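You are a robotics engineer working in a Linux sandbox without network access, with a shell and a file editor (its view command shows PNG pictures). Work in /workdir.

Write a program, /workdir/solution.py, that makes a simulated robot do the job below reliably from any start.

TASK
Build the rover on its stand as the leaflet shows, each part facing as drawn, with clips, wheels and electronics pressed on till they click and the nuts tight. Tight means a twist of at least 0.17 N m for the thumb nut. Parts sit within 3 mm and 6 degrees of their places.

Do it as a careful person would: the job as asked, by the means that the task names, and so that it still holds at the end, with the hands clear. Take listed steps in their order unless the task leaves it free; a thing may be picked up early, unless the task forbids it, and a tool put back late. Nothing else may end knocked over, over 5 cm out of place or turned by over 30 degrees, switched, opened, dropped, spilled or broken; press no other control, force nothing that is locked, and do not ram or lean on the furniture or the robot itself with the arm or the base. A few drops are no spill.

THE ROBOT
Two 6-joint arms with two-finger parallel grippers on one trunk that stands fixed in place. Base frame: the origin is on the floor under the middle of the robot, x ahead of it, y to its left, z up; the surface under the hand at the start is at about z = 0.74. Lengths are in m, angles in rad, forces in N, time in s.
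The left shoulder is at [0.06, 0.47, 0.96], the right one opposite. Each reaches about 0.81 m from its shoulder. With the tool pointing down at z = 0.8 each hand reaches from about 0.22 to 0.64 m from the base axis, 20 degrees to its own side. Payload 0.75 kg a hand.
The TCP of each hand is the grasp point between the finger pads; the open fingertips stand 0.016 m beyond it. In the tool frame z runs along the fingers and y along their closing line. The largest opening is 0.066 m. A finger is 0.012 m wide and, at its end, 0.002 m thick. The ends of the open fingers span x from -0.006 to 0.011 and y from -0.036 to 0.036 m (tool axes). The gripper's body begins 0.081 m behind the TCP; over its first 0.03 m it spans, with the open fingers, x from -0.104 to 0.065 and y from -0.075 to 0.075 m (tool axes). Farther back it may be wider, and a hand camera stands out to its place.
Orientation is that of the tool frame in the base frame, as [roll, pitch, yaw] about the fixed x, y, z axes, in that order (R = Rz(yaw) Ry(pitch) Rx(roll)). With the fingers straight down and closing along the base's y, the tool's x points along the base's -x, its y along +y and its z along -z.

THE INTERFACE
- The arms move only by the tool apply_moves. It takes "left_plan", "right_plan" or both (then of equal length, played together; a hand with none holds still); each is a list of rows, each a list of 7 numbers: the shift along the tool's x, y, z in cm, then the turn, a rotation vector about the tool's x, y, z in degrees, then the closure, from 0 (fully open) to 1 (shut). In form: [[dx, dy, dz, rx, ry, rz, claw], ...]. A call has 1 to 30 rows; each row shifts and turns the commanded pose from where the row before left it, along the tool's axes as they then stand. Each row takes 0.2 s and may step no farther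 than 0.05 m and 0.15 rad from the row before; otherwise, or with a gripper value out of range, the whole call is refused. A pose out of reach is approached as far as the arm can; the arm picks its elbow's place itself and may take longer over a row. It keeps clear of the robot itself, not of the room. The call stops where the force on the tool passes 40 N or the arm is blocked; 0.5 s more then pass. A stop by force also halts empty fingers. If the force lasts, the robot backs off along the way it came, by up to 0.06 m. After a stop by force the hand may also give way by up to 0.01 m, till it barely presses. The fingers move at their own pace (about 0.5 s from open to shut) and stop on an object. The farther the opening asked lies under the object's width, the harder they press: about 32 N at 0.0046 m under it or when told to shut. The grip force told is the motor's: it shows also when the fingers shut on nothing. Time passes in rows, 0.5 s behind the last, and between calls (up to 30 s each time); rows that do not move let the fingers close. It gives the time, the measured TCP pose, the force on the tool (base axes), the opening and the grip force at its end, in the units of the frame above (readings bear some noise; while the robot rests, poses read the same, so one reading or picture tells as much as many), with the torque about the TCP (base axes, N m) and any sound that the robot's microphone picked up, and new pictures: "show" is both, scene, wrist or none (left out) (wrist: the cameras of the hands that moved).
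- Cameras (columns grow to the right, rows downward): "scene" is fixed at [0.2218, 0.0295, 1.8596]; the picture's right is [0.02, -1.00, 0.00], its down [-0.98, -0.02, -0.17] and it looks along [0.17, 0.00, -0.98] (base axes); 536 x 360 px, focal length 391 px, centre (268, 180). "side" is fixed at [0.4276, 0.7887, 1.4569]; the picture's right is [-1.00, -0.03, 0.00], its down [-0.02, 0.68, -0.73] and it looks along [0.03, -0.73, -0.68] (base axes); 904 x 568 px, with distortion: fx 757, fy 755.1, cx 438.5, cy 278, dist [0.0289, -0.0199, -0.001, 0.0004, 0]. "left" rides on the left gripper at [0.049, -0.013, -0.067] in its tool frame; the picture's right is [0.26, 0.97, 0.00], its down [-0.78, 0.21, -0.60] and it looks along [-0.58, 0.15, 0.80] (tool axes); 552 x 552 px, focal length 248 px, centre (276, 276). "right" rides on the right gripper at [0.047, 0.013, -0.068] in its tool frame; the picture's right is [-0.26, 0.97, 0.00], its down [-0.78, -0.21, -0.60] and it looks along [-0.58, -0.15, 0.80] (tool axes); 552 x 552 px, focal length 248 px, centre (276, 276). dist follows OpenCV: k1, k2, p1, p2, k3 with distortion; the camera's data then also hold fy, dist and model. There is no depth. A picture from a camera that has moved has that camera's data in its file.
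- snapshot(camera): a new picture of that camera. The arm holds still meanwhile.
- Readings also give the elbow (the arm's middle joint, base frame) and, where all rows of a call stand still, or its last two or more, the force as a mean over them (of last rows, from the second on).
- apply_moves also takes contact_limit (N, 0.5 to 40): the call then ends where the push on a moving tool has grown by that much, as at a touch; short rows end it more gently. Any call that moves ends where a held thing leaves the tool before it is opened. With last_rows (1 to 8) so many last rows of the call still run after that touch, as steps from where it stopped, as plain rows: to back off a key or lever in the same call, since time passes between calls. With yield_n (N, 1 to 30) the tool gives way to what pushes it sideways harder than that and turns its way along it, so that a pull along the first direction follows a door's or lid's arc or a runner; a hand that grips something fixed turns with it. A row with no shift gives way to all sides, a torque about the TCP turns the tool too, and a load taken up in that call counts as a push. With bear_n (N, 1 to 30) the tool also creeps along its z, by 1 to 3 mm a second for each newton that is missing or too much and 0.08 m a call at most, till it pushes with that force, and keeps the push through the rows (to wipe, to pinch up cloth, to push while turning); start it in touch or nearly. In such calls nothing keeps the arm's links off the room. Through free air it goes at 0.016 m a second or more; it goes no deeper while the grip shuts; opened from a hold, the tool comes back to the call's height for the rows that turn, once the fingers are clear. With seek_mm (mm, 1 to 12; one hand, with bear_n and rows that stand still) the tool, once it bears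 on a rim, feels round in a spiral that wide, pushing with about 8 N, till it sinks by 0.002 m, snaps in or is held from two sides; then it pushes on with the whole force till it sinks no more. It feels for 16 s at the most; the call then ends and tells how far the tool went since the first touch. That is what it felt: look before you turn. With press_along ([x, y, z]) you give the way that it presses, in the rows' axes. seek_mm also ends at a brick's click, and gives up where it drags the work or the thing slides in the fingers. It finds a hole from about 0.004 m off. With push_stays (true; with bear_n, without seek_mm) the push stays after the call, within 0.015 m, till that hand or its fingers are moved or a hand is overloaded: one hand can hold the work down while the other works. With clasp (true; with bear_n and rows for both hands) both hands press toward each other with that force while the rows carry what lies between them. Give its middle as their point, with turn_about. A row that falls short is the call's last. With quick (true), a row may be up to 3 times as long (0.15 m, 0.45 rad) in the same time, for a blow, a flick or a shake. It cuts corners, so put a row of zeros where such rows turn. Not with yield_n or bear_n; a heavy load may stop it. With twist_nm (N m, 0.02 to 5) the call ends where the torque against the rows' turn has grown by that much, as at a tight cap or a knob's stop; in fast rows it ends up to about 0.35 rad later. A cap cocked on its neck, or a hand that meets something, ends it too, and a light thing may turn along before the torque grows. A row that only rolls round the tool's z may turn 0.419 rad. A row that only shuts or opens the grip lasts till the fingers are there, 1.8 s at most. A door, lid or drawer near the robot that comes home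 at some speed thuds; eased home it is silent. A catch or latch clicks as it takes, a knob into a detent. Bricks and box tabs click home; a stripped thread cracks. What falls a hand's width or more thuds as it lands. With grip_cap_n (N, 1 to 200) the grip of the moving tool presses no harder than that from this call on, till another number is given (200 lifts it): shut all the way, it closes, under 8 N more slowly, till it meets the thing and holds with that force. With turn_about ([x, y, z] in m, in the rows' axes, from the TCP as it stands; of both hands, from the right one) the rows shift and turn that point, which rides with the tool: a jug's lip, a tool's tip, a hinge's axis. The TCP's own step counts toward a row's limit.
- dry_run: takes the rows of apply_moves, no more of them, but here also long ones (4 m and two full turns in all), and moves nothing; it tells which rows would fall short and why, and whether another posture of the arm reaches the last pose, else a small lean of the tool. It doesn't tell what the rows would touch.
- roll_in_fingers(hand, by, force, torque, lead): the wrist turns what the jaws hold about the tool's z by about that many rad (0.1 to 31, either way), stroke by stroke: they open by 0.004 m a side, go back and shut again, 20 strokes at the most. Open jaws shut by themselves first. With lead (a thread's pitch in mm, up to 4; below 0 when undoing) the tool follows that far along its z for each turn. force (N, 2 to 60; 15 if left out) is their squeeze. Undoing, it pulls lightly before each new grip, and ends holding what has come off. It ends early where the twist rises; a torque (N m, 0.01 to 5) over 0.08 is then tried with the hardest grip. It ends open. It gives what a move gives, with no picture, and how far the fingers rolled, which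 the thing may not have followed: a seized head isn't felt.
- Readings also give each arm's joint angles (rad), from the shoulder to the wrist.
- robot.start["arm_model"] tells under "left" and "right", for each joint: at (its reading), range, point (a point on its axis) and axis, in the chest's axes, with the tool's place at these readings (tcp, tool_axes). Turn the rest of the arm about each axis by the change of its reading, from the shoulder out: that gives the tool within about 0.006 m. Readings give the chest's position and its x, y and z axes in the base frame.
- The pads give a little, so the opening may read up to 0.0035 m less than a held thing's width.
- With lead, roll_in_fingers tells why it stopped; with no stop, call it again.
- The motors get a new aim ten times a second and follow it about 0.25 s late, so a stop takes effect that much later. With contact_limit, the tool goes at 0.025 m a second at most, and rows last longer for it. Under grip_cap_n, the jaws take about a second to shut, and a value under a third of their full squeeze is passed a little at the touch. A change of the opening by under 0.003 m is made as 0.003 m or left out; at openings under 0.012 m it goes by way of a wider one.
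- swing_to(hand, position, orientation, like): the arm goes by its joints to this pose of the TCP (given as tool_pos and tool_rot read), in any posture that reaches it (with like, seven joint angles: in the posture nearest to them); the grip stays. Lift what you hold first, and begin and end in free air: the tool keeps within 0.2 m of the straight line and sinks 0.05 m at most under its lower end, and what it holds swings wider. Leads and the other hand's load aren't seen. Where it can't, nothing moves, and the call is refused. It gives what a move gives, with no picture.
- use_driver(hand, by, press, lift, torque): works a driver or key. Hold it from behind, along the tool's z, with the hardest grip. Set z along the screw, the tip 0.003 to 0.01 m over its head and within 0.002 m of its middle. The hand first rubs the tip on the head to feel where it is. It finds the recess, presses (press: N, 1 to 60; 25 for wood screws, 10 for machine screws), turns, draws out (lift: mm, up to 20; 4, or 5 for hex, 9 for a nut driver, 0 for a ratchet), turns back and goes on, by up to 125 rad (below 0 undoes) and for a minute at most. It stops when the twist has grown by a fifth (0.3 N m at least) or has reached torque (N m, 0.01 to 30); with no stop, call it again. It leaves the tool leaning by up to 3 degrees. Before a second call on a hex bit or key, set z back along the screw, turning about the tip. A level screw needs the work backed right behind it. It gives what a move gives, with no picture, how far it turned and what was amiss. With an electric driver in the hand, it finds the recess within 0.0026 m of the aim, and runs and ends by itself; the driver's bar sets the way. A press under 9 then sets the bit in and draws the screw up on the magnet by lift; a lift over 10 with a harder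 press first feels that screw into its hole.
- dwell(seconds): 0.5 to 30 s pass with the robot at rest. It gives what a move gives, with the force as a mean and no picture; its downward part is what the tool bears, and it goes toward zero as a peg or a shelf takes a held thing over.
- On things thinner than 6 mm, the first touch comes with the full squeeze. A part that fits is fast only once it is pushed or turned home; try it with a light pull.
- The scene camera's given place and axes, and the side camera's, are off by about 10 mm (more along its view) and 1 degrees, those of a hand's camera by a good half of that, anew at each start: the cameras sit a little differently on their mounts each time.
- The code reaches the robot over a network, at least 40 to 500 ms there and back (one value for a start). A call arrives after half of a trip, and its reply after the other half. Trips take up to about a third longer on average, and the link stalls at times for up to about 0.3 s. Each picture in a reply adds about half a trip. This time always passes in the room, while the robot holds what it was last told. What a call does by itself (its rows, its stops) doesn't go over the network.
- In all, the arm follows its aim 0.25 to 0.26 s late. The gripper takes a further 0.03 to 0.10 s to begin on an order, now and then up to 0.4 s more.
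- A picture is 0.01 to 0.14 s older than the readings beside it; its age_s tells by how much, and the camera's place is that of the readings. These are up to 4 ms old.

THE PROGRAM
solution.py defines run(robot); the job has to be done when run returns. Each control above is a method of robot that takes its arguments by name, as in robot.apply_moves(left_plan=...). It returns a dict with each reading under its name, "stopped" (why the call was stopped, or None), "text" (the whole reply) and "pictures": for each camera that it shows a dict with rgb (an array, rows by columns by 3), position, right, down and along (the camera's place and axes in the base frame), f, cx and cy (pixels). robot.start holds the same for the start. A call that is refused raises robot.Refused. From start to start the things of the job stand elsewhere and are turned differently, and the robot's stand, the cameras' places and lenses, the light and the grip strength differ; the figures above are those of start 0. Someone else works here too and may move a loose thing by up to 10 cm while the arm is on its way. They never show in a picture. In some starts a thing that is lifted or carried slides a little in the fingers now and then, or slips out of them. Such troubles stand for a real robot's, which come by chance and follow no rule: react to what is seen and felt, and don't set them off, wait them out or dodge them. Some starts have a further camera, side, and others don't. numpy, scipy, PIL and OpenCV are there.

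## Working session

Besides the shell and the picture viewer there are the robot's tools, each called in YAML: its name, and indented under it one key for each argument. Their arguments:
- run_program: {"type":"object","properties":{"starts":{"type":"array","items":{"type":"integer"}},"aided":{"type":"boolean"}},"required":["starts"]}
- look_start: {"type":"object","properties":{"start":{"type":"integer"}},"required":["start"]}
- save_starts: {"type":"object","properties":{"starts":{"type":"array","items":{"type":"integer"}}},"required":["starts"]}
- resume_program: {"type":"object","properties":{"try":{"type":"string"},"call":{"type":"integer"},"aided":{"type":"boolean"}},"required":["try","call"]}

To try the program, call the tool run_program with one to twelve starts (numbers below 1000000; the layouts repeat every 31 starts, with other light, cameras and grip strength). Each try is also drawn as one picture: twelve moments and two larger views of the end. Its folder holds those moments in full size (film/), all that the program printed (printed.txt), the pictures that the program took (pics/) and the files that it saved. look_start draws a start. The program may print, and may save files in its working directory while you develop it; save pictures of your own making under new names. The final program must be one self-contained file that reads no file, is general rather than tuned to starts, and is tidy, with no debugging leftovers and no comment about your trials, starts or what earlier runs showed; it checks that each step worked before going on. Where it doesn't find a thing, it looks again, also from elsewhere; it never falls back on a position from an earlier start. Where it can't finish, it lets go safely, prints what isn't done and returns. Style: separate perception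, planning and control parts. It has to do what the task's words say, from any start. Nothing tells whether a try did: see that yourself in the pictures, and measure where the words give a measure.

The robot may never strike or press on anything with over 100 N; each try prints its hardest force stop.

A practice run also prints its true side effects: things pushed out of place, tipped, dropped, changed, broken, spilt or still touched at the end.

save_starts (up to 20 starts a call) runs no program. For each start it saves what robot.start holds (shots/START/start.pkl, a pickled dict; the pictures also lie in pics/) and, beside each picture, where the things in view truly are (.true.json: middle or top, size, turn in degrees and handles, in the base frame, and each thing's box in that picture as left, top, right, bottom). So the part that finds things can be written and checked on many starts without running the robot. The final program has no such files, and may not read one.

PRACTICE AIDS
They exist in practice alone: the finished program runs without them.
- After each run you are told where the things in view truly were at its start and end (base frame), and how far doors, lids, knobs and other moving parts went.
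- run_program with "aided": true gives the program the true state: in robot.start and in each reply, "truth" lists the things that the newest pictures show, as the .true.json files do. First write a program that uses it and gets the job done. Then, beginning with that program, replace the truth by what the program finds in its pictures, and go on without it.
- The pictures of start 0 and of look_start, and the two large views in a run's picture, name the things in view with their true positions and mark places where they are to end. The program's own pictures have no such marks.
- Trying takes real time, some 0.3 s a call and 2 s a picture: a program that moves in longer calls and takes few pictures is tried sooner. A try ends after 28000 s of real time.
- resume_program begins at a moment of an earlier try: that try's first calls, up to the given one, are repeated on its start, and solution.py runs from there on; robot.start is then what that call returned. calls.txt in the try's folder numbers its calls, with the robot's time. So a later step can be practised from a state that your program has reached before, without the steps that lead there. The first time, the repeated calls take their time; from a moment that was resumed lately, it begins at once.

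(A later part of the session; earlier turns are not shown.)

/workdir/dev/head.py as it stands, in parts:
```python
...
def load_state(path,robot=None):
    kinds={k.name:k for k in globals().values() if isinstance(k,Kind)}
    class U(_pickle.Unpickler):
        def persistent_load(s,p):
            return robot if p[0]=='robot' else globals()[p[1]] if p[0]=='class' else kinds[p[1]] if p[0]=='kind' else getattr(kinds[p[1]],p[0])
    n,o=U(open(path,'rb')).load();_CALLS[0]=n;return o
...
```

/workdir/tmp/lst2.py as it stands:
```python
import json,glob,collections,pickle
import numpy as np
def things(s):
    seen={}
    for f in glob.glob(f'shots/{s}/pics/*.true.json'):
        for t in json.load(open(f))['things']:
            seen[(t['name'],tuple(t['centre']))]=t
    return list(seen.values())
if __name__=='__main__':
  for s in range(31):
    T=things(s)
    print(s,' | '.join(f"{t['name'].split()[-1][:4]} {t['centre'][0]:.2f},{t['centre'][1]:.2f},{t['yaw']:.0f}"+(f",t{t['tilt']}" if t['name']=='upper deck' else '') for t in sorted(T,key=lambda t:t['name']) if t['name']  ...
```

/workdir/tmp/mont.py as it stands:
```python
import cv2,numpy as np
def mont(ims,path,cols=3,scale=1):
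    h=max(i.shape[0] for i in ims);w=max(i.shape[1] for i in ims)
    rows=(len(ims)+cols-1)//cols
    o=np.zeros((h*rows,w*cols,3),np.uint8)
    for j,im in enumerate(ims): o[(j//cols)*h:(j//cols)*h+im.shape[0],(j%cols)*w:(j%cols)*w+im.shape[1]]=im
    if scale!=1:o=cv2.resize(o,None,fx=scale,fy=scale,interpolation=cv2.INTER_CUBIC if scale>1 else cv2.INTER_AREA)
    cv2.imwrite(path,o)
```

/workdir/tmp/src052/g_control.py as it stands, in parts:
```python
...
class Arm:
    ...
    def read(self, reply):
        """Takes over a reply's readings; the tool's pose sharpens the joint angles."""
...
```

```bash
cd /workdir; grep -a "^\[119[0-9] \|^\[120[0-3] " runs/052_start527/log.txt | cut -c1-260 | head -50; grep -an "thumb nut" runs/052_start527/log.txt | grep -a "found\|plan" | cut -c1-200; cat dev/lib.py | head -80
```

```text
[1190 3146s cpu175] observe deck :0.84(-0.4,1.0,1.0) socke:0.81(-0.9,0.5,0.8) senso:0.47(-0.3,0.7,0.6) chass:0.88(-0.0,-0.4,0.0) upper:0.77(0.5,-0.2,0.1) *thumb:0.75(-1.0,2.6,2.6) low [] local [ 0.97 -0.63  0.64 -0.47  0.96  3.13]
[1191 3148s cpu175] observe deck :0.84(-0.5,1.0,0.7) socke:0.82(-0.9,0.4,0.3) senso:0.40(-0.3,0.8,0.3) *chass:0.86(-0.1,-0.5,0.3) upper:0.77(0.4,-0.2,-0.2) thumb:0.77(-0.8,1.7,1.8) low [] local [ 0.59 -0.47  0.62 -0.61  0.29  2.57]
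[1191 3148s cpu175] misfit thumb nut 1 0.84 [ 0.33  0.27 -1.57 -0.5   0.13  0.  ]
[1191 3148s cpu175] checkpoint 16
[1194 3155s cpu175] opening 66.0 66.0 0.1
[1198 3171s cpu175] opening 66.0 65.7 0.1
[1199 3177s cpu177] misfit thumb nut 4 0.15 [-0.33  0.6  -0.51 -0.45 -0.22  0.  ]
[1199 3177s cpu179] examine thumb nut [540.82  85.38  89.49] 4 [ 0.08  0.07  0.04  0.01  0.   -0.02]
[1199 3177s cpu181] examine thumb nut [593.42  85.15  89.49] 4 [0.17 0.11 0.09 0.11 0.05 0.08 0.25 0.15 0.08]
[1199 3177s cpu183] examine thumb nut [537.23  88.83  99.49] 4 [ 0.04  0.04  0.04 -0.04  0.02 -0.  ]
[1199 3177s cpu184] examine thumb nut [587.02  88.61  99.49] 4 [0.09 0.09 0.07 0.16 0.14 0.13]
[1199 3177s cpu186] examine thumb nut [540.05 125.26  89.49] 4 [0.06 0.06 0.01 0.06 0.03]
[1199 3177s cpu188] examine thumb nut [592.61 125.39  89.49] 4 [0.29 0.44 0.14 0.43 0.21 0.1  0.27 0.32 0.41]
[1199 3177s cpu190] examine thumb nut [536.24 125.9   99.49] 4 [0.1  0.1  0.08 0.07 0.1  0.07]
[1199 3177s cpu192] examine thumb nut [587.27 127.4   99.49] 4 [0.24 0.24 0.15 0.27 0.19 0.08 0.31 0.22 0.21]
[1199 3177s cpu194] examine thumb nut [535.47  97.16 110.49] 4 [0.08 0.07 0.05 0.05 0.05 0.06]
[1199 3177s cpu195] examine thumb nut [589.37 113.71  89.49] 4 [0.15 0.13 0.11 0.09 0.07 0.06 0.2  0.13 0.17]
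[1199 3177s cpu197] examine thumb nut [579.95  72.2   99.49] 4 [0.23 0.21 0.14 0.18 0.19 0.08 0.17 0.16 0.16]
[1199 3177s cpu199] examine thumb nut [626.6   87.53  99.49] 4 [0.08 0.07 0.08 0.03 0.03 0.  ]
[1199 3177s cpu201] examine thumb nut [581.28 107.07  99.49] 4 [0.1  0.1  0.08 0.11 0.2  0.16]
[1199 3177s cpu203] examine thumb nut [529.32  90.42 110.49] 4 [0.08 0.07 0.05 0.14 0.07 0.04]
[1199 3177s cpu205] examine thumb nut [529.09 126.01 110.49] 4 [0.07 0.08 0.07 0.08 0.02 0.04]
[1199 3177s cpu207] examine thumb nut [574.45  65.81 110.49] 4 [0.15 0.13 0.17 0.13 0.21 0.1  0.14 0.14 0.17]
[1199 3177s cpu208] examine thumb nut [576.45  90.27 110.49] 4 [0.09 0.09 0.1  0.11 0.08 0.06]
[1199 3177s cpu210] examine thumb nut [616.05  90.51 110.49] 4 [0.09 0.08 0.07 0.09 0.04 0.07]
[1199 3177s cpu212] examine thumb nut [583.09 130.68 110.49] 4 [0.16 0.16 0.17 0.12 0.17 0.14 0.27 0.14 0.13]
[1199 3177s cpu214] examine thumb nut [583.12  95.25 110.49] 4 [0.09 0.1  0.09 0.11 0.07 0.07]
[1199 3177s cpu216] examine thumb nut [588.51  55.07  89.49] 4 [0.45 0.48 0.42 0.35 0.41 0.37 0.45]
[1199 3177s cpu218] examine thumb nut [583.77  69.25  89.49] 4 [0.37 0.47 0.17 0.47 0.43 0.11 0.43 0.32 0.31]
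[1199 3177s cpu219] examine thumb nut [590.08 152.89  89.49] 4 [0.18 0.45 0.59 0.18 0.51 0.32 0.21]
[1199 3177s cpu219] found thumb nut 0.59 [602.25 145.36 834.48]
[1199 3177s cpu219] checkpoint 16
[1199 3177s cpu220] plan thumb nut 7.6 | l w24 [602. 145. 828.] tilt 15  | l w24 [345.  50. 740.] tilt 15  | l w24 [345.  50. 740.] tilt 10  | l w24 [456. 140. 830.] tilt 10 
[1200 3209s cpu220] opening 35 35.0 0.1
[1200 3209s cpu220] descent 40
[1202 3219s cpu220] pinpoint thumb nut 0.7 0.9
[1202 3219s cpu220] observe deck :0.83(0.1,0.0,0.0) board:0.45(0.2,-0.2,0.8) senso:0.56(-0.1,-0.3,-0.1) chass:0.47(0.3,-0.1,0.0) wheel:0.65(0.0,0.3,-0.4) wheel:0.92(0.4,-0.6,-0.1) upper:0.72(0.0,-0.5,-0.4) thumb:0.62(0.3,0.6,1.5) thumb:0.61(0.8,-0.3,1.4) thumb
128:[42 170s cpu59] found thumb nut 0.8 [655.28 109.1  745.76]
129:[42 170s cpu59] found thumb nut 0.71 [ 489.07 -327.47  747.34]
130:[42 170s cpu59] found thumb nut 0.61 [ 567.41 -288.36  747.5 ]
253:[126 486s cpu104] plan thumb nut 17.1 | l w24 [656. 109. 739.] tilt 35  | l w24 [440. 390. 740.] tilt 35  | l w24 [440. 390. 740.] tilt 10  | l w24 [456. 140. 830.] tilt 10 
797:[517 1551s cpu147] plan thumb nut 7.5 | r w24 [ 489. -328.  740.] tilt 50  | r w24 [602.  59. 829.] tilt 50 
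798:[517 1551s cpu147] plan thumb nut 7.5 | r w24 [ 568. -289.  740.] tilt 50  | r w24 [602.  59. 829.] tilt 50 
799:[517 1551s cpu147] plan thumb nut 4.4 | l w24 [439. 390. 740.] tilt 30  | l w24 [602.  59. 829.] tilt 30 
1124:[895 2328s cpu157] plan thumb nut 6.9 | r w24 [ 568. -289.  740.] tilt 5  | r w24 [345.  50. 740.] tilt 5  | l w24 [345.  50. 740.] tilt 15  | l w24 [601. 145. 829.] tilt 15 
1125:[895 2328s cpu157] plan thumb nut 6.9 | r w24 [ 489. -328.  740.] tilt 5  | r w24 [345.  50. 740.] tilt 5  | l w24 [345.  50. 740.] tilt 15  | l w24 [601. 145. 829.] tilt 15 
1142:[911 2372s cpu158] plan thumb nut 3.8 | l w24 [346.  53. 740.] tilt 15  | l w24 [601. 145. 829.] tilt 15 
1287:[1071 2808s cpu168] plan thumb nut 4.1 | r w24 [ 489. -328.  740.] tilt 25  | r w24 [457.  63. 829.] tilt 25 
1414:[1199 3177s cpu219] found thumb nut 0.59 [602.25 145.36 834.48]
1416:[1199 3177s cpu220] plan thumb nut 7.6 | l w24 [602. 145. 828.] tilt 15  | l w24 [345.  50. 740.] tilt 15  | l w24 [345.  50. 740.] tilt 10  | l w24 [456. 140. 830.] tilt 10 
1428:[1211 3237s cpu221] plan thumb nut 4.1 | l w23 [456. 140. 830.] tilt 15 
1432:[1215 3244s cpu221] plan thumb nut 4.1 | l w23 [456. 140. 830.] tilt 15 
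1458:[1229 3284s cpu258] found thumb nut 0.49 [538.44 114.12 848.58]
import sys,pickle,json,os,time,glob
sys.path[:0]=['/workdir/tmp']
for f in sorted(glob.glob('/workdir/src/*.py')): exec(compile(open(f).read(),f,'exec'))
exec(compile(open('/workdir/dev/head.py').read(),'head','exec'))
from mont import mont
from lst2 import things as truth
np.set_printoptions(precision=2,suppress=True,linewidth=200)
def overlay(p,outs,sc=2,size=None,pad=25,label=''):
    uv=np.vstack([p.project(o.points()) for o in outs]+[np.zeros((0,2))])
    if not len(uv): uv=np.array([[200,200],[300,300.]])
    c=(uv.min(0)+uv.max(0))/2;half=np.ptp(uv,axis=0).max()/2+pad
    if size: sc=size/(2*half)
    M=np.array([[sc,0,-(c[0]-half)*sc],[0,sc,-(c[1]-half)*sc]])
    im=cv2.warpAffine(p.rgb[...,::-1].copy(),M,(int(2*half*sc+.5),)*2,flags=cv2.INTER_CUBIC)
    for o in outs:
        if not len(o.index):continue
        t=o.misses(0.9)[1]
        for q,tt in zip(p.project(o.points())@M[:,:2].T+M[:,2],t):
            cv2.circle(im,tuple((q*16).astype(int)),10,(0,255,0) if tt>0.3 else (0,0,255),-1,cv2.LINE_AA,4)
    cv2.putText(im,'%s %s'%(label,' '.join('%.2f'%o.quality() for o in outs[:4])),(5,20),0,0.6,(0,255,255),2)
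    return im
def start(s): return pickle.load(open(f'/workdir/shots/{s}/start.pkl','rb'))
```

```bash
cd /workdir; cat src/i_handling.py
```

```text
class Fitting:
    """A held part on its way into a seat."""

    def __init__(self, visit, host):
        self.arm, self.load, self.seat, self.host = visit.arm, visit.arm.held, visit.stop.seat, host
        self.within = inv(host.T) @ self.load.kind.nearest(host.T @ self.seat.T, visit.T @ self.load.T)
        self.way = host.T[:3, :3] @ self.seat.way
        self.tips, self.planned = apply(inv(self.within) @ self.seat.T, self.seat.tips), visit.T

    def tip(self):
        """The middle of the points that touch first, in the tool's frame."""
        return apply(self.load.T, self.tips.mean(0))

    def aim(self, short, aside=0, turn=0.0):
        """The tool's pose with the part so far short of home, shifted aside and turned about its way."""
        home = self.host.T @ self.within
        return pose(aside - self.way * short) @ spin(turn * self.way, apply(home, self.tips.mean(0))) @ home @ inv(self.load.T)

    def onward(self, start, distance, entry):
        """The tool's pose, turned as at a start, with the tips so much farther on, and back toward the line where they entered."""
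        tip = apply(self.arm.tool(), self.tip()) + self.way * distance + 0.7 * (entry - self.aside())
        return pose(tip - apply(start, self.tip())) @ start

    def push(self, force):
        return force * self.host.T[:3, :3] @ (self.seat.way + self.seat.lean)

    def strayed(self):
        """Whether the part has shifted so much in the fingers that the hand would leave its planned way."""
        miss = gap(self.planned @ pose(PAD), self.aim(0) @ pose(PAD))
        return norm(miss[:3]) > 9 or norm(miss[3:]) > 12 * DEG

    def misses(self):
        return apply(self.host.T @ self.within, self.tips) - apply(self.arm.tool() @ self.load.T, self.tips)

    def short(self):
        """How far the hindmost tip is from home."""
        return (self.misses() @ self.way).max()

    def aside(self):
        miss = self.misses().mean(0)
        return self.way * (self.way @ miss) - miss


class Handler(Station):
    """Takes parts up and puts them down or into their seats."""

    def pinpoint(self, picture, part):
        """Makes sure that a part is where the map has it, or finds it close by."""
        poses = [spin(angle * DEG * EZ, part.middle()) @ part.T for angle in (0, -12, 12)]
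        others = [other for other in self.world.parts if other is not part]
        results = []
        for T in [part.T] + [T for _, T in match_poses(picture, part.shape, poses, 12, others)[:2]]:
            trial = Part(part.kind, T)
            fit = Fit([(picture, trial)], [Finder.tie(trial)], others).run(6, 400)
            results.append((fit.quality(trial)[0] + 0.05 * (T is part.T), trial.T))
        quality, T = max(results, key=lambda entry: entry[0])
        shift = np.abs(apply(T, part.shape.corners) - apply(part.kind.nearest(part.T, T), part.shape.corners)).max()
        note("pinpoint", part.kind.name, round(quality, 2), round(shift, 1))  #D
        if quality < 0.35:
            part.absences = 9
            raise Trouble(f"the {part.kind.name} is not where it was")
        if shift > 2.5:
            self.world.moved(part, T)

    def descent(self, arm, T):
        """The heights over a pose at which the hand halts on its way down; past the rover it goes by short steps."""
        rover, gripper = Room(self.world.rover()), arm.bodies()[0].shape
        near = [height for height in range(16, 90, 12) if rover.around(Thing(gripper, pose(height * EZ) @ T)) < 8]
        return range(max(near) + 24, 15, -12) if near else (40, 16)

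    def close_on(self, visit, part, narrowest, widest):
        """Brings the open fingers around a part and shuts them. They have to stop between two openings."""
        arm, grip = visit.arm, inv(part.T) @ visit.T
        arm.set_opening(visit.grasp.opening)
        top, *heights = self.descent(arm, visit.T)
        note("descent", top)  #D
        self.go(arm, straight(arm.chain, visit.T, top * EZ)[-1], still=2, show="wrist")
        picture = arm.picture()
        self.pinpoint(picture, part)
        self.world.observe(picture, part, True)
        note_look(self, arm, picture, part)  #D
        arm.close_in(part.T @ grip, PAD, -EZ, heights, show="wrist")
        self.look(arm, part)
        arm.reach_in(part.T @ grip, [10, 4, 0])
        arm.set_opening(0, show="wrist")
        if not narrowest < arm.opening < widest:
            arm.failures.append(arm.tool())
            arm.set_opening(visit.grasp.opening)
            arm.glide(pose(visit.stop.out) @ arm.tool())
            part.absences = 9
            raise Trouble(f"the {part.kind.name} is not properly between the fingers")

    def lift(self, visit, part, grip):
        """Makes a pinched part the hand's load and raises it, after drawing it out from under the rover if need be."""
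        arm = visit.arm
        self.world.remove(part)
        arm.held = Load(part.kind, inv(arm.tool()) @ part.T, grip, arm.opening + 1)
        arm.held.refused = visit.grasp.cost >= CARRY_ONLY
        arm.held.settle(arm.picture(), self.world.parts)
        if part.seat is None and Router(arm.chain, arm.bodies()[1:], Room(self.world.rover())).headroom(arm.tool(), 0 * EZ) < 3:
            arm.glide(pose(self.router(arm).sidestep(arm.tool())) @ arm.tool())
        arm.glide(pose(1.2 * visit.stop.out) @ arm.tool(), show="wrist")
        self.look(arm)

    def take(self, visit, part):
        grasp = visit.grasp
        square = inv(part.T) @ part.kind.nearest(part.T, visit.T @ inv(grasp.T)) @ grasp.T
        widest = max(width for _, axis, width, _ in part.kind.pinches if abs(axis @ grasp.T[:3, 1]) > 0.9 and width < grasp.opening)
        self.close_on(visit, part, grasp.width - 5.5, widest + 2.5)
        self.lift(visit, part, square)

    def fetch(self, visit, part):
        """Catches a part however it lies, and lays it down where the hands get at it well."""
        grip = inv(part.T) @ visit.T
        self.close_on(visit, part, 2.5, OPENING)
        self.lift(visit, part, grip)
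        self.unload(visit.arm)

    def let_go(self, arm, opening, seat=None, levels=None):
        """Opens the fingers and lifts the hand. Returns the part that it leaves."""
        arm.relax()
        part = Part(arm.held.kind, arm.tool() @ arm.held.T, seat, levels)
        arm.set_opening(opening)
        arm.held = None
        self.world.parts.append(part)
        arm.glide(pose(35 * EZ) @ arm.tool(), show="wrist")
        return part

    def park(self, visit):
        arm = visit.arm
        goal = arm.held.kind.nearest(visit.stop.T, visit.T @ arm.held.T)
        self.go(arm, straight(arm.chain, goal @ inv(arm.held.T), 18 * EZ)[-1], still=2, show="wrist")
        self.look(arm)
        arm.close_in(goal @ inv(arm.held.T), PAD, -EZ, [6])
        arm.glide(pose(-2 * EZ) @ goal @ inv(arm.held.T))
        part = self.let_go(arm, visit.grasp.opening)
        part.T = part.kind.settled(part.T)
        picture = arm.picture()
        self.pinpoint(picture, part)
        self.world.observe(picture, part, True)
        note_look(self, arm, picture, part)  #D

    def rehearse(self, visit):
        """Looks at a host with the empty hand, from where a large load will hide it."""
        arm, seat = visit.arm, visit.stop.seat
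        arm.set_opening(visit.grasp.opening)
        self.go(arm, straight(arm.chain, visit.T, (seat.depth + 8) * EZ)[-1], still=2, show="wrist")
        self.look(arm, self.world.of(seat.host)[0], True)

    def unload(self, arm):
        """Lays a load down as it hangs in the fingers, and looks how it came to lie."""
        T = plan_unloading(self.world, arm)
        if T is None:
            raise Trouble(f"there is no room to lay the {arm.held.kind.name} down")
        self.go(arm, arm.chain.solve(pose(20 * EZ) @ T))
        arm.close_in(T, PAD, -EZ, [10, 4, 0])
        part = self.let_go(arm, arm.opening + 12)
        self.world.remove(part)
        self.search_around(part.middle())

    def gauge(self, fitting):
        """Looks how far the held part is from home. One that tips the rover by a shallow seat's rim has not got in at all."""
        picture = self.look(fitting.arm, fitting.host)[0]
        if fitting.seat.kind in (BATTERY, MOTOR) and self.world.tipped(picture):
            return fitting.seat.depth
        return fitting.short()

    def enter(self, fitting, aside, turn):
        """Nears a seat and feels whether the held part goes in."""
        arm, depth, rim, way = fitting.arm, fitting.seat.depth, fitting.seat.rim, fitting.way
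        arm.close_in(fitting.aim(depth, aside, turn), fitting.tip(), way, [11, 7], show="wrist")
        self.look(arm, fitting.host)
        self.check_pose(fitting)
        arm.close_in(fitting.aim(depth, aside, turn), fitting.tip(), way, [4.5, 2])
        note("before", fitting.misses().mean(0), gap(arm.tool(), fitting.aim(depth))[3:] / DEG)  #D
        if fitting.seat.fix == "squeeze":
            arm.glide(fitting.aim(rim - 3, aside, turn), step=1.5, push=fitting.push(1.5), show="wrist")
        else:
            arm.glide(fitting.aim(rim - 7, aside, turn), step=2.5, show="wrist")
        short = self.gauge(fitting)
        note("probe", aside, round(turn / DEG, 1), fitting.misses().mean(0), fitting.misses() @ way, arm.force)  #D
        return short < rim - (1.2 if fitting.seat.fix == "squeeze" else 2.3)

    @staticmethod
    def check_pose(fitting):
        if fitting.strayed():
            raise Trouble(f"the {fitting.seat.kind.name} has shifted in the fingers")

    def slide(self, fitting, aside):
        """Moves a part that has entered its seat on, as far as it goes without force. Returns whether that is home.

        Wheels and clips go by short steps, as a long step that is held up would tip the rover or drag the motor.
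        A clip keeps to the line that was aimed at, which leads between the walls; other parts to that where they entered.
        """
        arm, seat, start = fitting.arm, fitting.seat, fitting.aim(0)
        end, stride = {WHEEL: (1.5, 3), CLIP: (0, 6), SPACER: (4, 12), NUT: (4, 12)}.get(seat.kind, (0, 12))
        push, entry = fitting.push(1.5) if seat.kind is WHEEL else None, aside if seat.kind is CLIP else fitting.aside()
        short, before, fitting.load.guided = fitting.short(), np.inf, seat.kind is SPACER
        while end + 1 < short < before - stride / 6 and norm(fitting.aside()) < 4.5 and not arm.clicked():
            arm.glide(fitting.onward(start, min(stride, short - end + 3), entry), step=stride / 4, push=push, show="wrist")
            short, before = self.gauge(fitting), short
            note("advance", fitting.misses().mean(0), fitting.misses() @ fitting.way, arm.force)  #D
        return short < seat.slack

    def press(self, fitting):
        """Pushes harder and harder till the part clicks or something gives way."""
        arm, seat = fitting.arm, fitting.seat
        arm.aim, rest, start = arm.reading, arm.posture(), apply(arm.tool(), PAD)
        for force in (6, 9, 12, 16, 20, 25):
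            if arm.clicked() or norm(apply(arm.tool(), PAD) - start) > seat.slack + 2:
                break
            arm.follow([rest], 2, push=fitting.push(force))
            note("push", force, arm.force, apply(arm.tool(), PAD) - start)  #D

    def back_out(self, fitting):
        """Takes back any push and draws the held part straight out of its seat."""
        arm, fitting.load.guided = fitting.arm, False
        arm.relax()
        arm.glide(pose(fitting.way * min(fitting.short() - fitting.seat.depth - 16, 0)) @ arm.tool(), show="wrist")

    def insert(self, fitting):
        """Brings a held part home in its seat, trying places around the likeliest one."""
        arm, seat, presses = fitting.arm, fitting.seat, 0
        for aside, turn in search_pattern(fitting.way, norm(np.ptp(fitting.tips, axis=0)), 1.5 if seat.kind is WHEEL else 0.9):
            if self.enter(fitting, aside, turn) and self.slide(fitting, aside):
                if seat.fix != "click":
                    return
                self.press(fitting)
                presses += 1
            if seat.fix in ("click", "squeeze") and arm.clicked():
                return
            if presses == 2:
                break
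            self.back_out(fitting)
            self.look(arm, fitting.host, True)
        arm.held.refused = True
        arm.failures.append(fitting.planned)
        self.world.doubt((fitting.host.T @ seat.T)[:3, 3])
        raise Trouble(f"the {seat.kind.name} does not go home in its seat")

    def misfit(self, part, pictures):
        """How well pictures show a part near its seat, its pose, and how far off that is as a share of what is allowed."""
        host, others = self.world.of(part.seat.host)[0], [other for other in self.world.parts if other is not part]
        home, results = part.kind.nearest(host.T @ part.seat.T, part.T), []
        for T, reach, favour in ((home, 3, 0.05), (part.T, 8, 0)):
            trial = Part(part.kind, T)
            fit = Fit([(picture, trial) for picture in pictures], [Tie(trial, reach / 2, reach * 0.6 * DEG)], others).run(reach, 400)
            results.append((fit.quality(trial)[0] + favour, trial.T))
        quality, T = max(results, key=lambda entry: entry[0])
        miss = gap(home, part.kind.nearest(T, home))
        note("misfit", part.kind.name, len(pictures), round(quality, 2), miss * [1, 1, 1, 57, 57, 57])  #D
        return quality, T, max(norm(miss[:3]) / 3, norm(miss[3:]) / (6 * DEG))

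    def inspect(self, arm, part):
        """The misfit of a part in its seat as the hand sees it; in doubt also from two more sides."""
        host = self.world.of(part.seat.host)[0]
        pictures = [self.look(arm, host, True)[0]]
        quality, T, share = self.misfit(part, pictures)
        if quality < 0.42 or share > 0.7:
            outward = unit((part.middle() - arm.chain.shoulder) * [1, 1, 0])
            for side in SIDES:
                picture = self.view(arm, part.middle(), 140, unit(0.5 * outward + 0.6 * side * np.cross(EZ, outward) - EZ))
                if picture:
                    self.world.observe(picture, host, True)
                    note_look(self, arm, picture, host)  #D
                    pictures.append(picture)
            return self.misfit(part, pictures)
        return quality, T, share

    def confirm(self, arm, part, caught):
        """Makes sure that a part that was let go sits in its seat.

        caught: whether it was heard or felt to take hold, so that only clear pictures can tell otherwise.
        """
        quality, T, share = self.inspect(arm, part)
        if quality < (0.15 if caught else 0.33):
            self.world.remove(part)
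            self.search_around(part.middle())
            raise Trouble(f"the {part.kind.name} is not in its seat")
        if share > (1.6 if caught else 1) and quality > 0.33:
            part.levels = [T]
            self.world.moved(part, T)
            raise Trouble(f"the {part.kind.name} sits askew")

    def mount(self, visit):
        arm, seat, host = visit.arm, visit.stop.seat, self.world.of(visit.stop.seat.host)[0]
        fitting, arm.sounds = Fitting(visit, host), ""
        self.check_pose(fitting)
        self.go(arm, straight(arm.chain, fitting.aim(seat.depth + 12), 10 * EZ)[-1], still=2, show="wrist")
        self.look(arm, host, True)
        self.check_pose(fitting)
        try:
            self.insert(fitting)
        except Trouble:
            if arm.gripping() and not arm.clicked():
                self.back_out(fitting)
                raise
        note("seated", fitting.misses().mean(0))  #D
        part = self.let_go(arm, visit.grasp.opening, seat, [host.T @ seat.T])
        if seat.fix in ("screw", "squeeze"):
            self.look(arm, host, True)
        else:
            self.confirm(arm, part, arm.clicked())
            part.fast = seat.fix == "drop" or arm.clicked()

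    def overhang(self, arm, wheel):
        """How much farther than usual a wheel, which may droop, stands out on its shaft."""
        host, others = self.world.of(CHASSIS)[0], [other for other in self.world.parts if other is not wheel]
        picture, results = self.look(arm, host)[0], []
        home = host.T @ wheel.seat.T
        for out, droop in ((2, 0), (6, 0), (10, 0), (6, 16), (10, 12), (10, 24)):
            trial = Part(WHEEL, home @ pose(out * EX, rot(droop * DEG * EY)))
            fit = Fit([(picture, trial)], [Tie(trial, 3, 6 * DEG)], others).run(8, 400)
            results.append((fit.quality(trial)[0], apply(inv(home) @ trial.T, WHEEL.body.corners)[:, 0].max() - 17))
        quality, overhang = max(results)
        note("overhang", round(quality, 2), round(overhang, 1))  #D
        if quality < 0.35:
            self.confirm(arm, wheel, False)
            raise Trouble("the wheel is hard to make out")
        return max(overhang, 0)

    def squeeze(self, wheel):
        """Presses a wheel home by pinching it together with its motor, which leaves the rover at rest."""
        host = self.world.of(wheel.seat.host)[0]
        home = Part(WHEEL, host.T @ wheel.seat.T)
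        visits = plan_pinch(self.arms, home, self.world.obstacles(), WHEEL_AND_MOTOR)[1]
        if not visits:
            raise Trouble("no hand can press the wheel on")
        arm, grip = visits[0].arm, inv(host.T) @ visits[0].T
        arm.set_opening(OPENING)
        self.go(arm, straight(arm.chain, host.T @ grip, 45 * EZ)[-1], still=2, show="wrist")
        outward = pose(self.overhang(arm, wheel) * home.T[:3, 0])
        arm.close_in(outward @ host.T @ grip, PAD, -EZ, [40, 28, 17], show="wrist")
        self.look(arm, host)
        arm.reach_in(host.T @ grip, [16, 10, 4, 0])
        note("at squeeze", apply(host.T @ grip, PAD) - apply(arm.tool(), PAD), arm.hand, round(angle_between(grip[:3, 2], -EZ) / DEG))  #D
        arm.sounds = ""
        arm.set_opening(0)
        note("squeezed", apply(host.T @ grip, PAD) - apply(arm.tool(), PAD), arm.opening)  #D
        clicked, flush = arm.clicked(), 47 < arm.opening < 50
        arm.set_opening(OPENING)
        arm.glide(pose(45 * EZ) @ arm.tool(), show="wrist")
        self.confirm(arm, wheel, clicked)
        if not clicked and not flush:
            raise Trouble("the wheel does not click")
        wheel.fast = True

    def regrip(self, arm, nut, height, path):
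        """Takes the open fingers along a path over a nut on its post, and shuts them on it at the end."""
        arm.glide(*(pose((height + 11) * EZ) @ nut.T @ tool for tool in path), step=5, turn=0.15, show="wrist")
        self.look(arm, nut)
        arm.reach_in(pose(height * EZ) @ nut.T @ path[-1], [8, 5, 2.5, 0] if arm.lost else [4, 0])
        arm.set_opening(0)
        if abs(arm.opening - 22.6) > 2.5:
            raise Trouble("the thumb nut is not properly between the fingers")

    def screw(self, nut):
        """Turns a nut down its post till the twist rises, and then tightens it by two more firm strokes.

        A stroke is firm if it stalls, or if it ends with the fingers slipping under a risen twist. The longer they
        slip without stalling, the weaker their grip must be, and the less is asked of it.
        """
        arm, stroke = plan_stroke(self.world, self.arms, nut)
        if arm is None:
            raise Trouble("no hand can turn the thumb nut")
        arm.set_opening(32)
        self.go(arm, straight(arm.chain, nut.T @ stroke[0], 25 * EZ)[-1], still=2, show="wrist")
        self.look(arm, nut, True)
        arm.close_in(nut.T @ stroke[0], PAD, -EZ, [19])
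        free, firm, at = [FREE_TWIST], 0, 0
        while firm < 3:
            if nut.turned > 1.6 * THREAD_TURN:
                nut.turned = THREAD_TURN
                raise Trouble("the thumb nut does not get tight")
            first = max(len(stroke) - 9, 0) if firm else 0
            height = max(THREAD_TURN - nut.turned, 0) * THREAD_LEAD + (nut.levels[0] - nut.T)[2, 3] - 0.6
            self.regrip(arm, nut, height, stroke[first:at + 1][::-1] if at > first else stroke[at:first + 1])
            twist_nm = np.interp(nut.turned - THREAD_TURN, (0, 4), TIGHT_TWISTS) if firm else SEATED_TWIST
            stalled = arm.wind(pose((height - 1) * EZ) @ nut.T @ stroke[first + 1:], float(twist_nm))
            at = int(np.argmin([norm(gap(nut.T @ tool, arm.tool())[3:]) for tool in stroke]))
            nut.turned += max(at - first, 1) * STROKE_STEP
            if nut.turned > (1 if firm else 0.9) * THREAD_TURN:
                firm += stalled or arm.twist > np.median(free) + SEATED_TWIST
            elif not stalled:
                free.append(arm.twist)
            note("turn", round(nut.turned, 1), stalled, firm, at - first, apply(pose(height * EZ) @ nut.T @ stroke[at], PAD) - apply(arm.tool(), PAD), round(arm.opening, 1), round(arm.twist - np.median(free), 2))  #D
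            arm.set_opening(32)
        arm.glide(pose(30 * EZ) @ arm.tool(), show="wrist")
        self.look(arm, nut)
        self.confirm(arm, nut, True)
        nut.fast = True
```

```bash
cd /workdir; export OMP_NUM_THREADS=1 OPENBLAS_NUM_THREADS=1; cat dev/head.py | head -120; cat > tmp/q1.py <<'E'
exec(open('dev/lib.py').read())
b=load_state('runs/052_start527/state1199.pkl') if False else None
E
grep -n "class Room" -A42 src/f_planning.py src/a_geometry.py src/b_models.py | head -80
```

```text
import pickle as _pickle, os as _os, time as _time, sys as _sys, traceback as _tb
np.set_printoptions(precision=2,suppress=True,linewidth=220)
_LOG=[None];_CALLS=[0];_T0=_time.process_time();_SIM=[0]
def note(*a):
    s=f'[{_CALLS[0]} {_SIM[0]:.0f}s cpu{_time.process_time()-_T0:.0f}] '+' '.join(str(x) for x in a)
    if _LOG[0]: _LOG[0].write(s+'\n');_LOG[0].flush()
    else: print(s)
_MOVES=[]
def note_move(arm,q,way): _MOVES.append((_CALLS[0],arm.hand,q,way,arm.reading,arm.command,arm.force,arm.trim.copy()))
class Recorder:
    def __init__(s,robot):
        s.robot=robot;s.start=robot.start;s.Refused=robot.Refused;s.f=open('tape.pkl','wb');s.dump('start',{},robot.start)
    def dump(s,name,k,r):
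        r=dict(r)
        if name!='start' and r.get('pictures'): r['pictures']={c:{a:(cv2.imencode('.png',b)[1] if a=='rgb' else b) for a,b in p.items()} for c,p in r['pictures'].items()}
        _pickle.dump((_CALLS[0],name,k,r),s.f);s.f.flush()
    def __getattr__(s,name):
        def call(**k):
            _CALLS[0]+=1
            r=getattr(s.robot,name)(**k);_SIM[0]=r.get('time_s',_SIM[0]);s.dump(name,k,r);return r
        return call
def read_tape(path):
    out=[]
    with open(path,'rb') as f:
        while True:
            try: out.append(_pickle.load(f))
            except (EOFError,_pickle.UnpicklingError): return out
def unpack(r):
    r=dict(r)
    if r.get('pictures'): r['pictures']={c:{a:(cv2.imdecode(b,1) if a=='rgb' and b.ndim<3 else b) for a,b in p.items()} for c,p in r['pictures'].items()}
    return r
class Replay:
    class Refused(Exception): pass
    class End(BaseException): pass
    def __init__(s,path,at=None):
        s.tape=read_tape(path+'/tape.pkl');s.start=s.tape[0][3];s.k=0
        if at is not None: s.k=[t[0] for t in s.tape].index(at)
    def __getattr__(s,name):
        def call(**k):
            s.k+=1
            if s.k>=len(s.tape): raise s.End()
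            n,nm,kk,r=s.tape[s.k];_CALLS[0]=n;_SIM[0]=r.get('time_s',_SIM[0])
            assert nm==name,(n,nm,name)
            return unpack(r)
        return call
class _P(_pickle.Pickler):
    def persistent_id(s,o):
        if isinstance(o,(Recorder,Replay)): return ('robot',)
        if isinstance(o,Kind): return ('kind',o.name)
        if isinstance(o,type) and globals().get(o.__name__) is o and o.__module__==Kind.__module__: return ('class',o.__name__)
        if isinstance(o,Shape):
            for k in globals().values():
                if isinstance(k,Kind):
                    if k.shape is o: return ('shape',k.name)
                    if k.body is o: return ('body',k.name)
    def reducer_override(s,o):
        if type(o).__module__==Kind.__module__ and not isinstance(o,type) and hasattr(o,'__dict__') and globals().get(type(o).__name__) is type(o):
            import copyreg
            return copyreg._reconstructor,(type(o),object,None),o.__dict__
        return NotImplemented
def save_state(o,path):
    with open(path,'wb') as f: _P(f).dump((_CALLS[0],o))
def load_state(path,robot=None):
    kinds={k.name:k for k in globals().values() if isinstance(k,Kind)}
    class U(_pickle.Unpickler):
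        def persistent_load(s,p):
            return robot if p[0]=='robot' else globals()[p[1]] if p[0]=='class' else kinds[p[1]] if p[0]=='kind' else getattr(kinds[p[1]],p[0])
    n,o=U(open(path,'rb')).load();_CALLS[0]=n;return o
def note_look(st,arm,picture,focus):
    if not _LOG[0]: return
    _os.makedirs('looks',exist_ok=True)
    things=[Part(p.kind,p.T) for p in st.world.parts if picture.share_seen(p)>0.1 and norm(p.middle()-picture.T[:3,3])<350]
    if arm.held: things.append(Part(arm.held.kind,picture.T@inv(arm.calibration.mount())@arm.held.T))
    save_state((picture.T,picture.f,picture.centre,arm.hand,picture.opening,arm.calibration.mount(),things,arm.held is not None),f'looks/{_CALLS[0]}.pkl')
def checkpoint(st):
    if _LOG[0]: save_state(st,f'state{_CALLS[0]}.pkl');note('checkpoint',sum(st.filled(s) for s in st.seats))
def revive(path,robot):
    st=load_state(path,robot);st.__class__=Builder;old=getattr(st,'seats',[]);st.seats=[x for step in assembly_steps() for x in step]
    st.__dict__.setdefault('clearings',collections.Counter());st.__dict__.setdefault('safe',set());st.__dict__.setdefault('searches',0);st.world.__dict__.setdefault('around_deck',[]);st.world.__dict__.setdefault('disturbed',set());st.__dict__.setdefault('surveys',0);st.prepared=True;st.retired=False
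    for p in st.world.parts+[s.part for s in st.world.sightings]:
        p.__dict__.setdefault('levels',None);p.__dict__.setdefault('checked',False);p.__dict__.setdefault('absences',0);p.__dict__.setdefault('turned',0);p.__dict__.setdefault('fast',p.seat is not None)
        if p.seat is not None and p.seat not in st.seats: p.seat=min([x for x in st.seats if x.kind is p.kind],key=lambda x:norm((x.T-p.seat.T)[:3,3]))
    for a in st.arms:
        c=a.calibration
        if a.held: a.held.__dict__.setdefault('guided',False)
        for k,v in dict(aim=a.reading,bias=np.zeros(3),sounds='',failures=[]).items(): a.__dict__.setdefault(k,v)
        if not hasattr(a,'told'): a.restart(a.command,True)
        if a.bias.ndim==1: a.bias=np.eye(4)
        if not hasattr(c,'local'): c.local,c.local_doubt,c.locality=np.zeros(6),np.diag(c.LOCAL_SPREAD**2),np.zeros(6)
    return st
src/f_planning.py:28:class Room:
src/f_planning.py-29-    """Tells how much room moving things have among obstacles."""
src/f_planning.py-30-
src/f_planning.py-31-    def __init__(self, obstacles):
src/f_planning.py-32-        self.obstacles = obstacles
src/f_planning.py-33-        corners = [apply(thing.T, thing.shape.corners) for thing in obstacles]
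src/f_planning.py-34-        self.low, self.high = np.array([c.min(0) for c in corners]), np.array([c.max(0) for c in corners])
src/f_planning.py-35-
src/f_planning.py-36-    def around(self, thing, enough=-np.inf):
src/f_planning.py-37-        """The least distance to an obstacle; the search ends early once it is under enough."""
src/f_planning.py-38-        corners = apply(thing.T, thing.shape.corners)
src/f_planning.py-39-        apart = np.maximum(self.low - corners.max(0), corners.min(0) - self.high).max(1)
src/f_planning.py-40-        least = FAR
src/f_planning.py-41-        for number in np.argsort(apart):
src/f_planning.py-42-            if apart[number] >= least or least < enough:
src/f_planning.py-43-                break
src/f_planning.py-44-            least = min(least, clearance(thing, self.obstacles[number]))
src/f_planning.py-45-        return least
src/f_planning.py-46-
src/f_planning.py-47-    def within(self, thing, distance):
src/f_planning.py-48-        """The obstacles that are nearer than a distance, and how near."""
src/f_planning.py-49-        corners = apply(thing.T, thing.shape.corners)
src/f_planning.py-50-        apart = np.maximum(self.low - corners.max(0), corners.min(0) - self.high).max(1)
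src/f_planning.py-51-        pairs = [(self.obstacles[k], clearance(thing, self.obstacles[k])) for k in np.flatnonzero(apart < distance)]
src/f_planning.py-52-        return [(obstacle, room) for obstacle, room in pairs if room < distance]
src/f_planning.py-53-
src/f_planning.py-54-
src/f_planning.py-55-def height_over_table(thing):
src/f_planning.py-56-    return float((thing.shape.corners @ thing.T[2, :3]).min() + thing.T[2, 3] - TABLE_Z)
src/f_planning.py-57-
src/f_planning.py-58-
src/f_planning.py-59-def straight(chain, T, shift, step=8.0):
src/f_planning.py-60-    """Postures that move the tool from a pose along a line, as nearly as the joints allow."""
src/f_planning.py-61-    shares = np.linspace(0, 1, max(2, int(np.ceil(norm(shift) / step)) + 1))
src/f_planning.py-62-    poses = np.repeat(T[None], len(shares), 0)
src/f_planning.py-63-    poses[:, :3, 3] += shares[:, None] * shift
src/f_planning.py-64-    q = chain.solve(poses)
src/f_planning.py-65-    q[:, [3, 5]] = np.unwrap(q[:, [3, 5]], axis=0)
src/f_planning.py-66-    return np.clip(q, chain.LOW + 1e-6, chain.HIGH - 1e-6)
src/f_planning.py-67-
src/f_planning.py-68-
src/f_planning.py-69-def sweep(start, end, step=20.0):
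src/f_planning.py-70-    """Postures on the way from one to another, about a step apart at the hand."""
```

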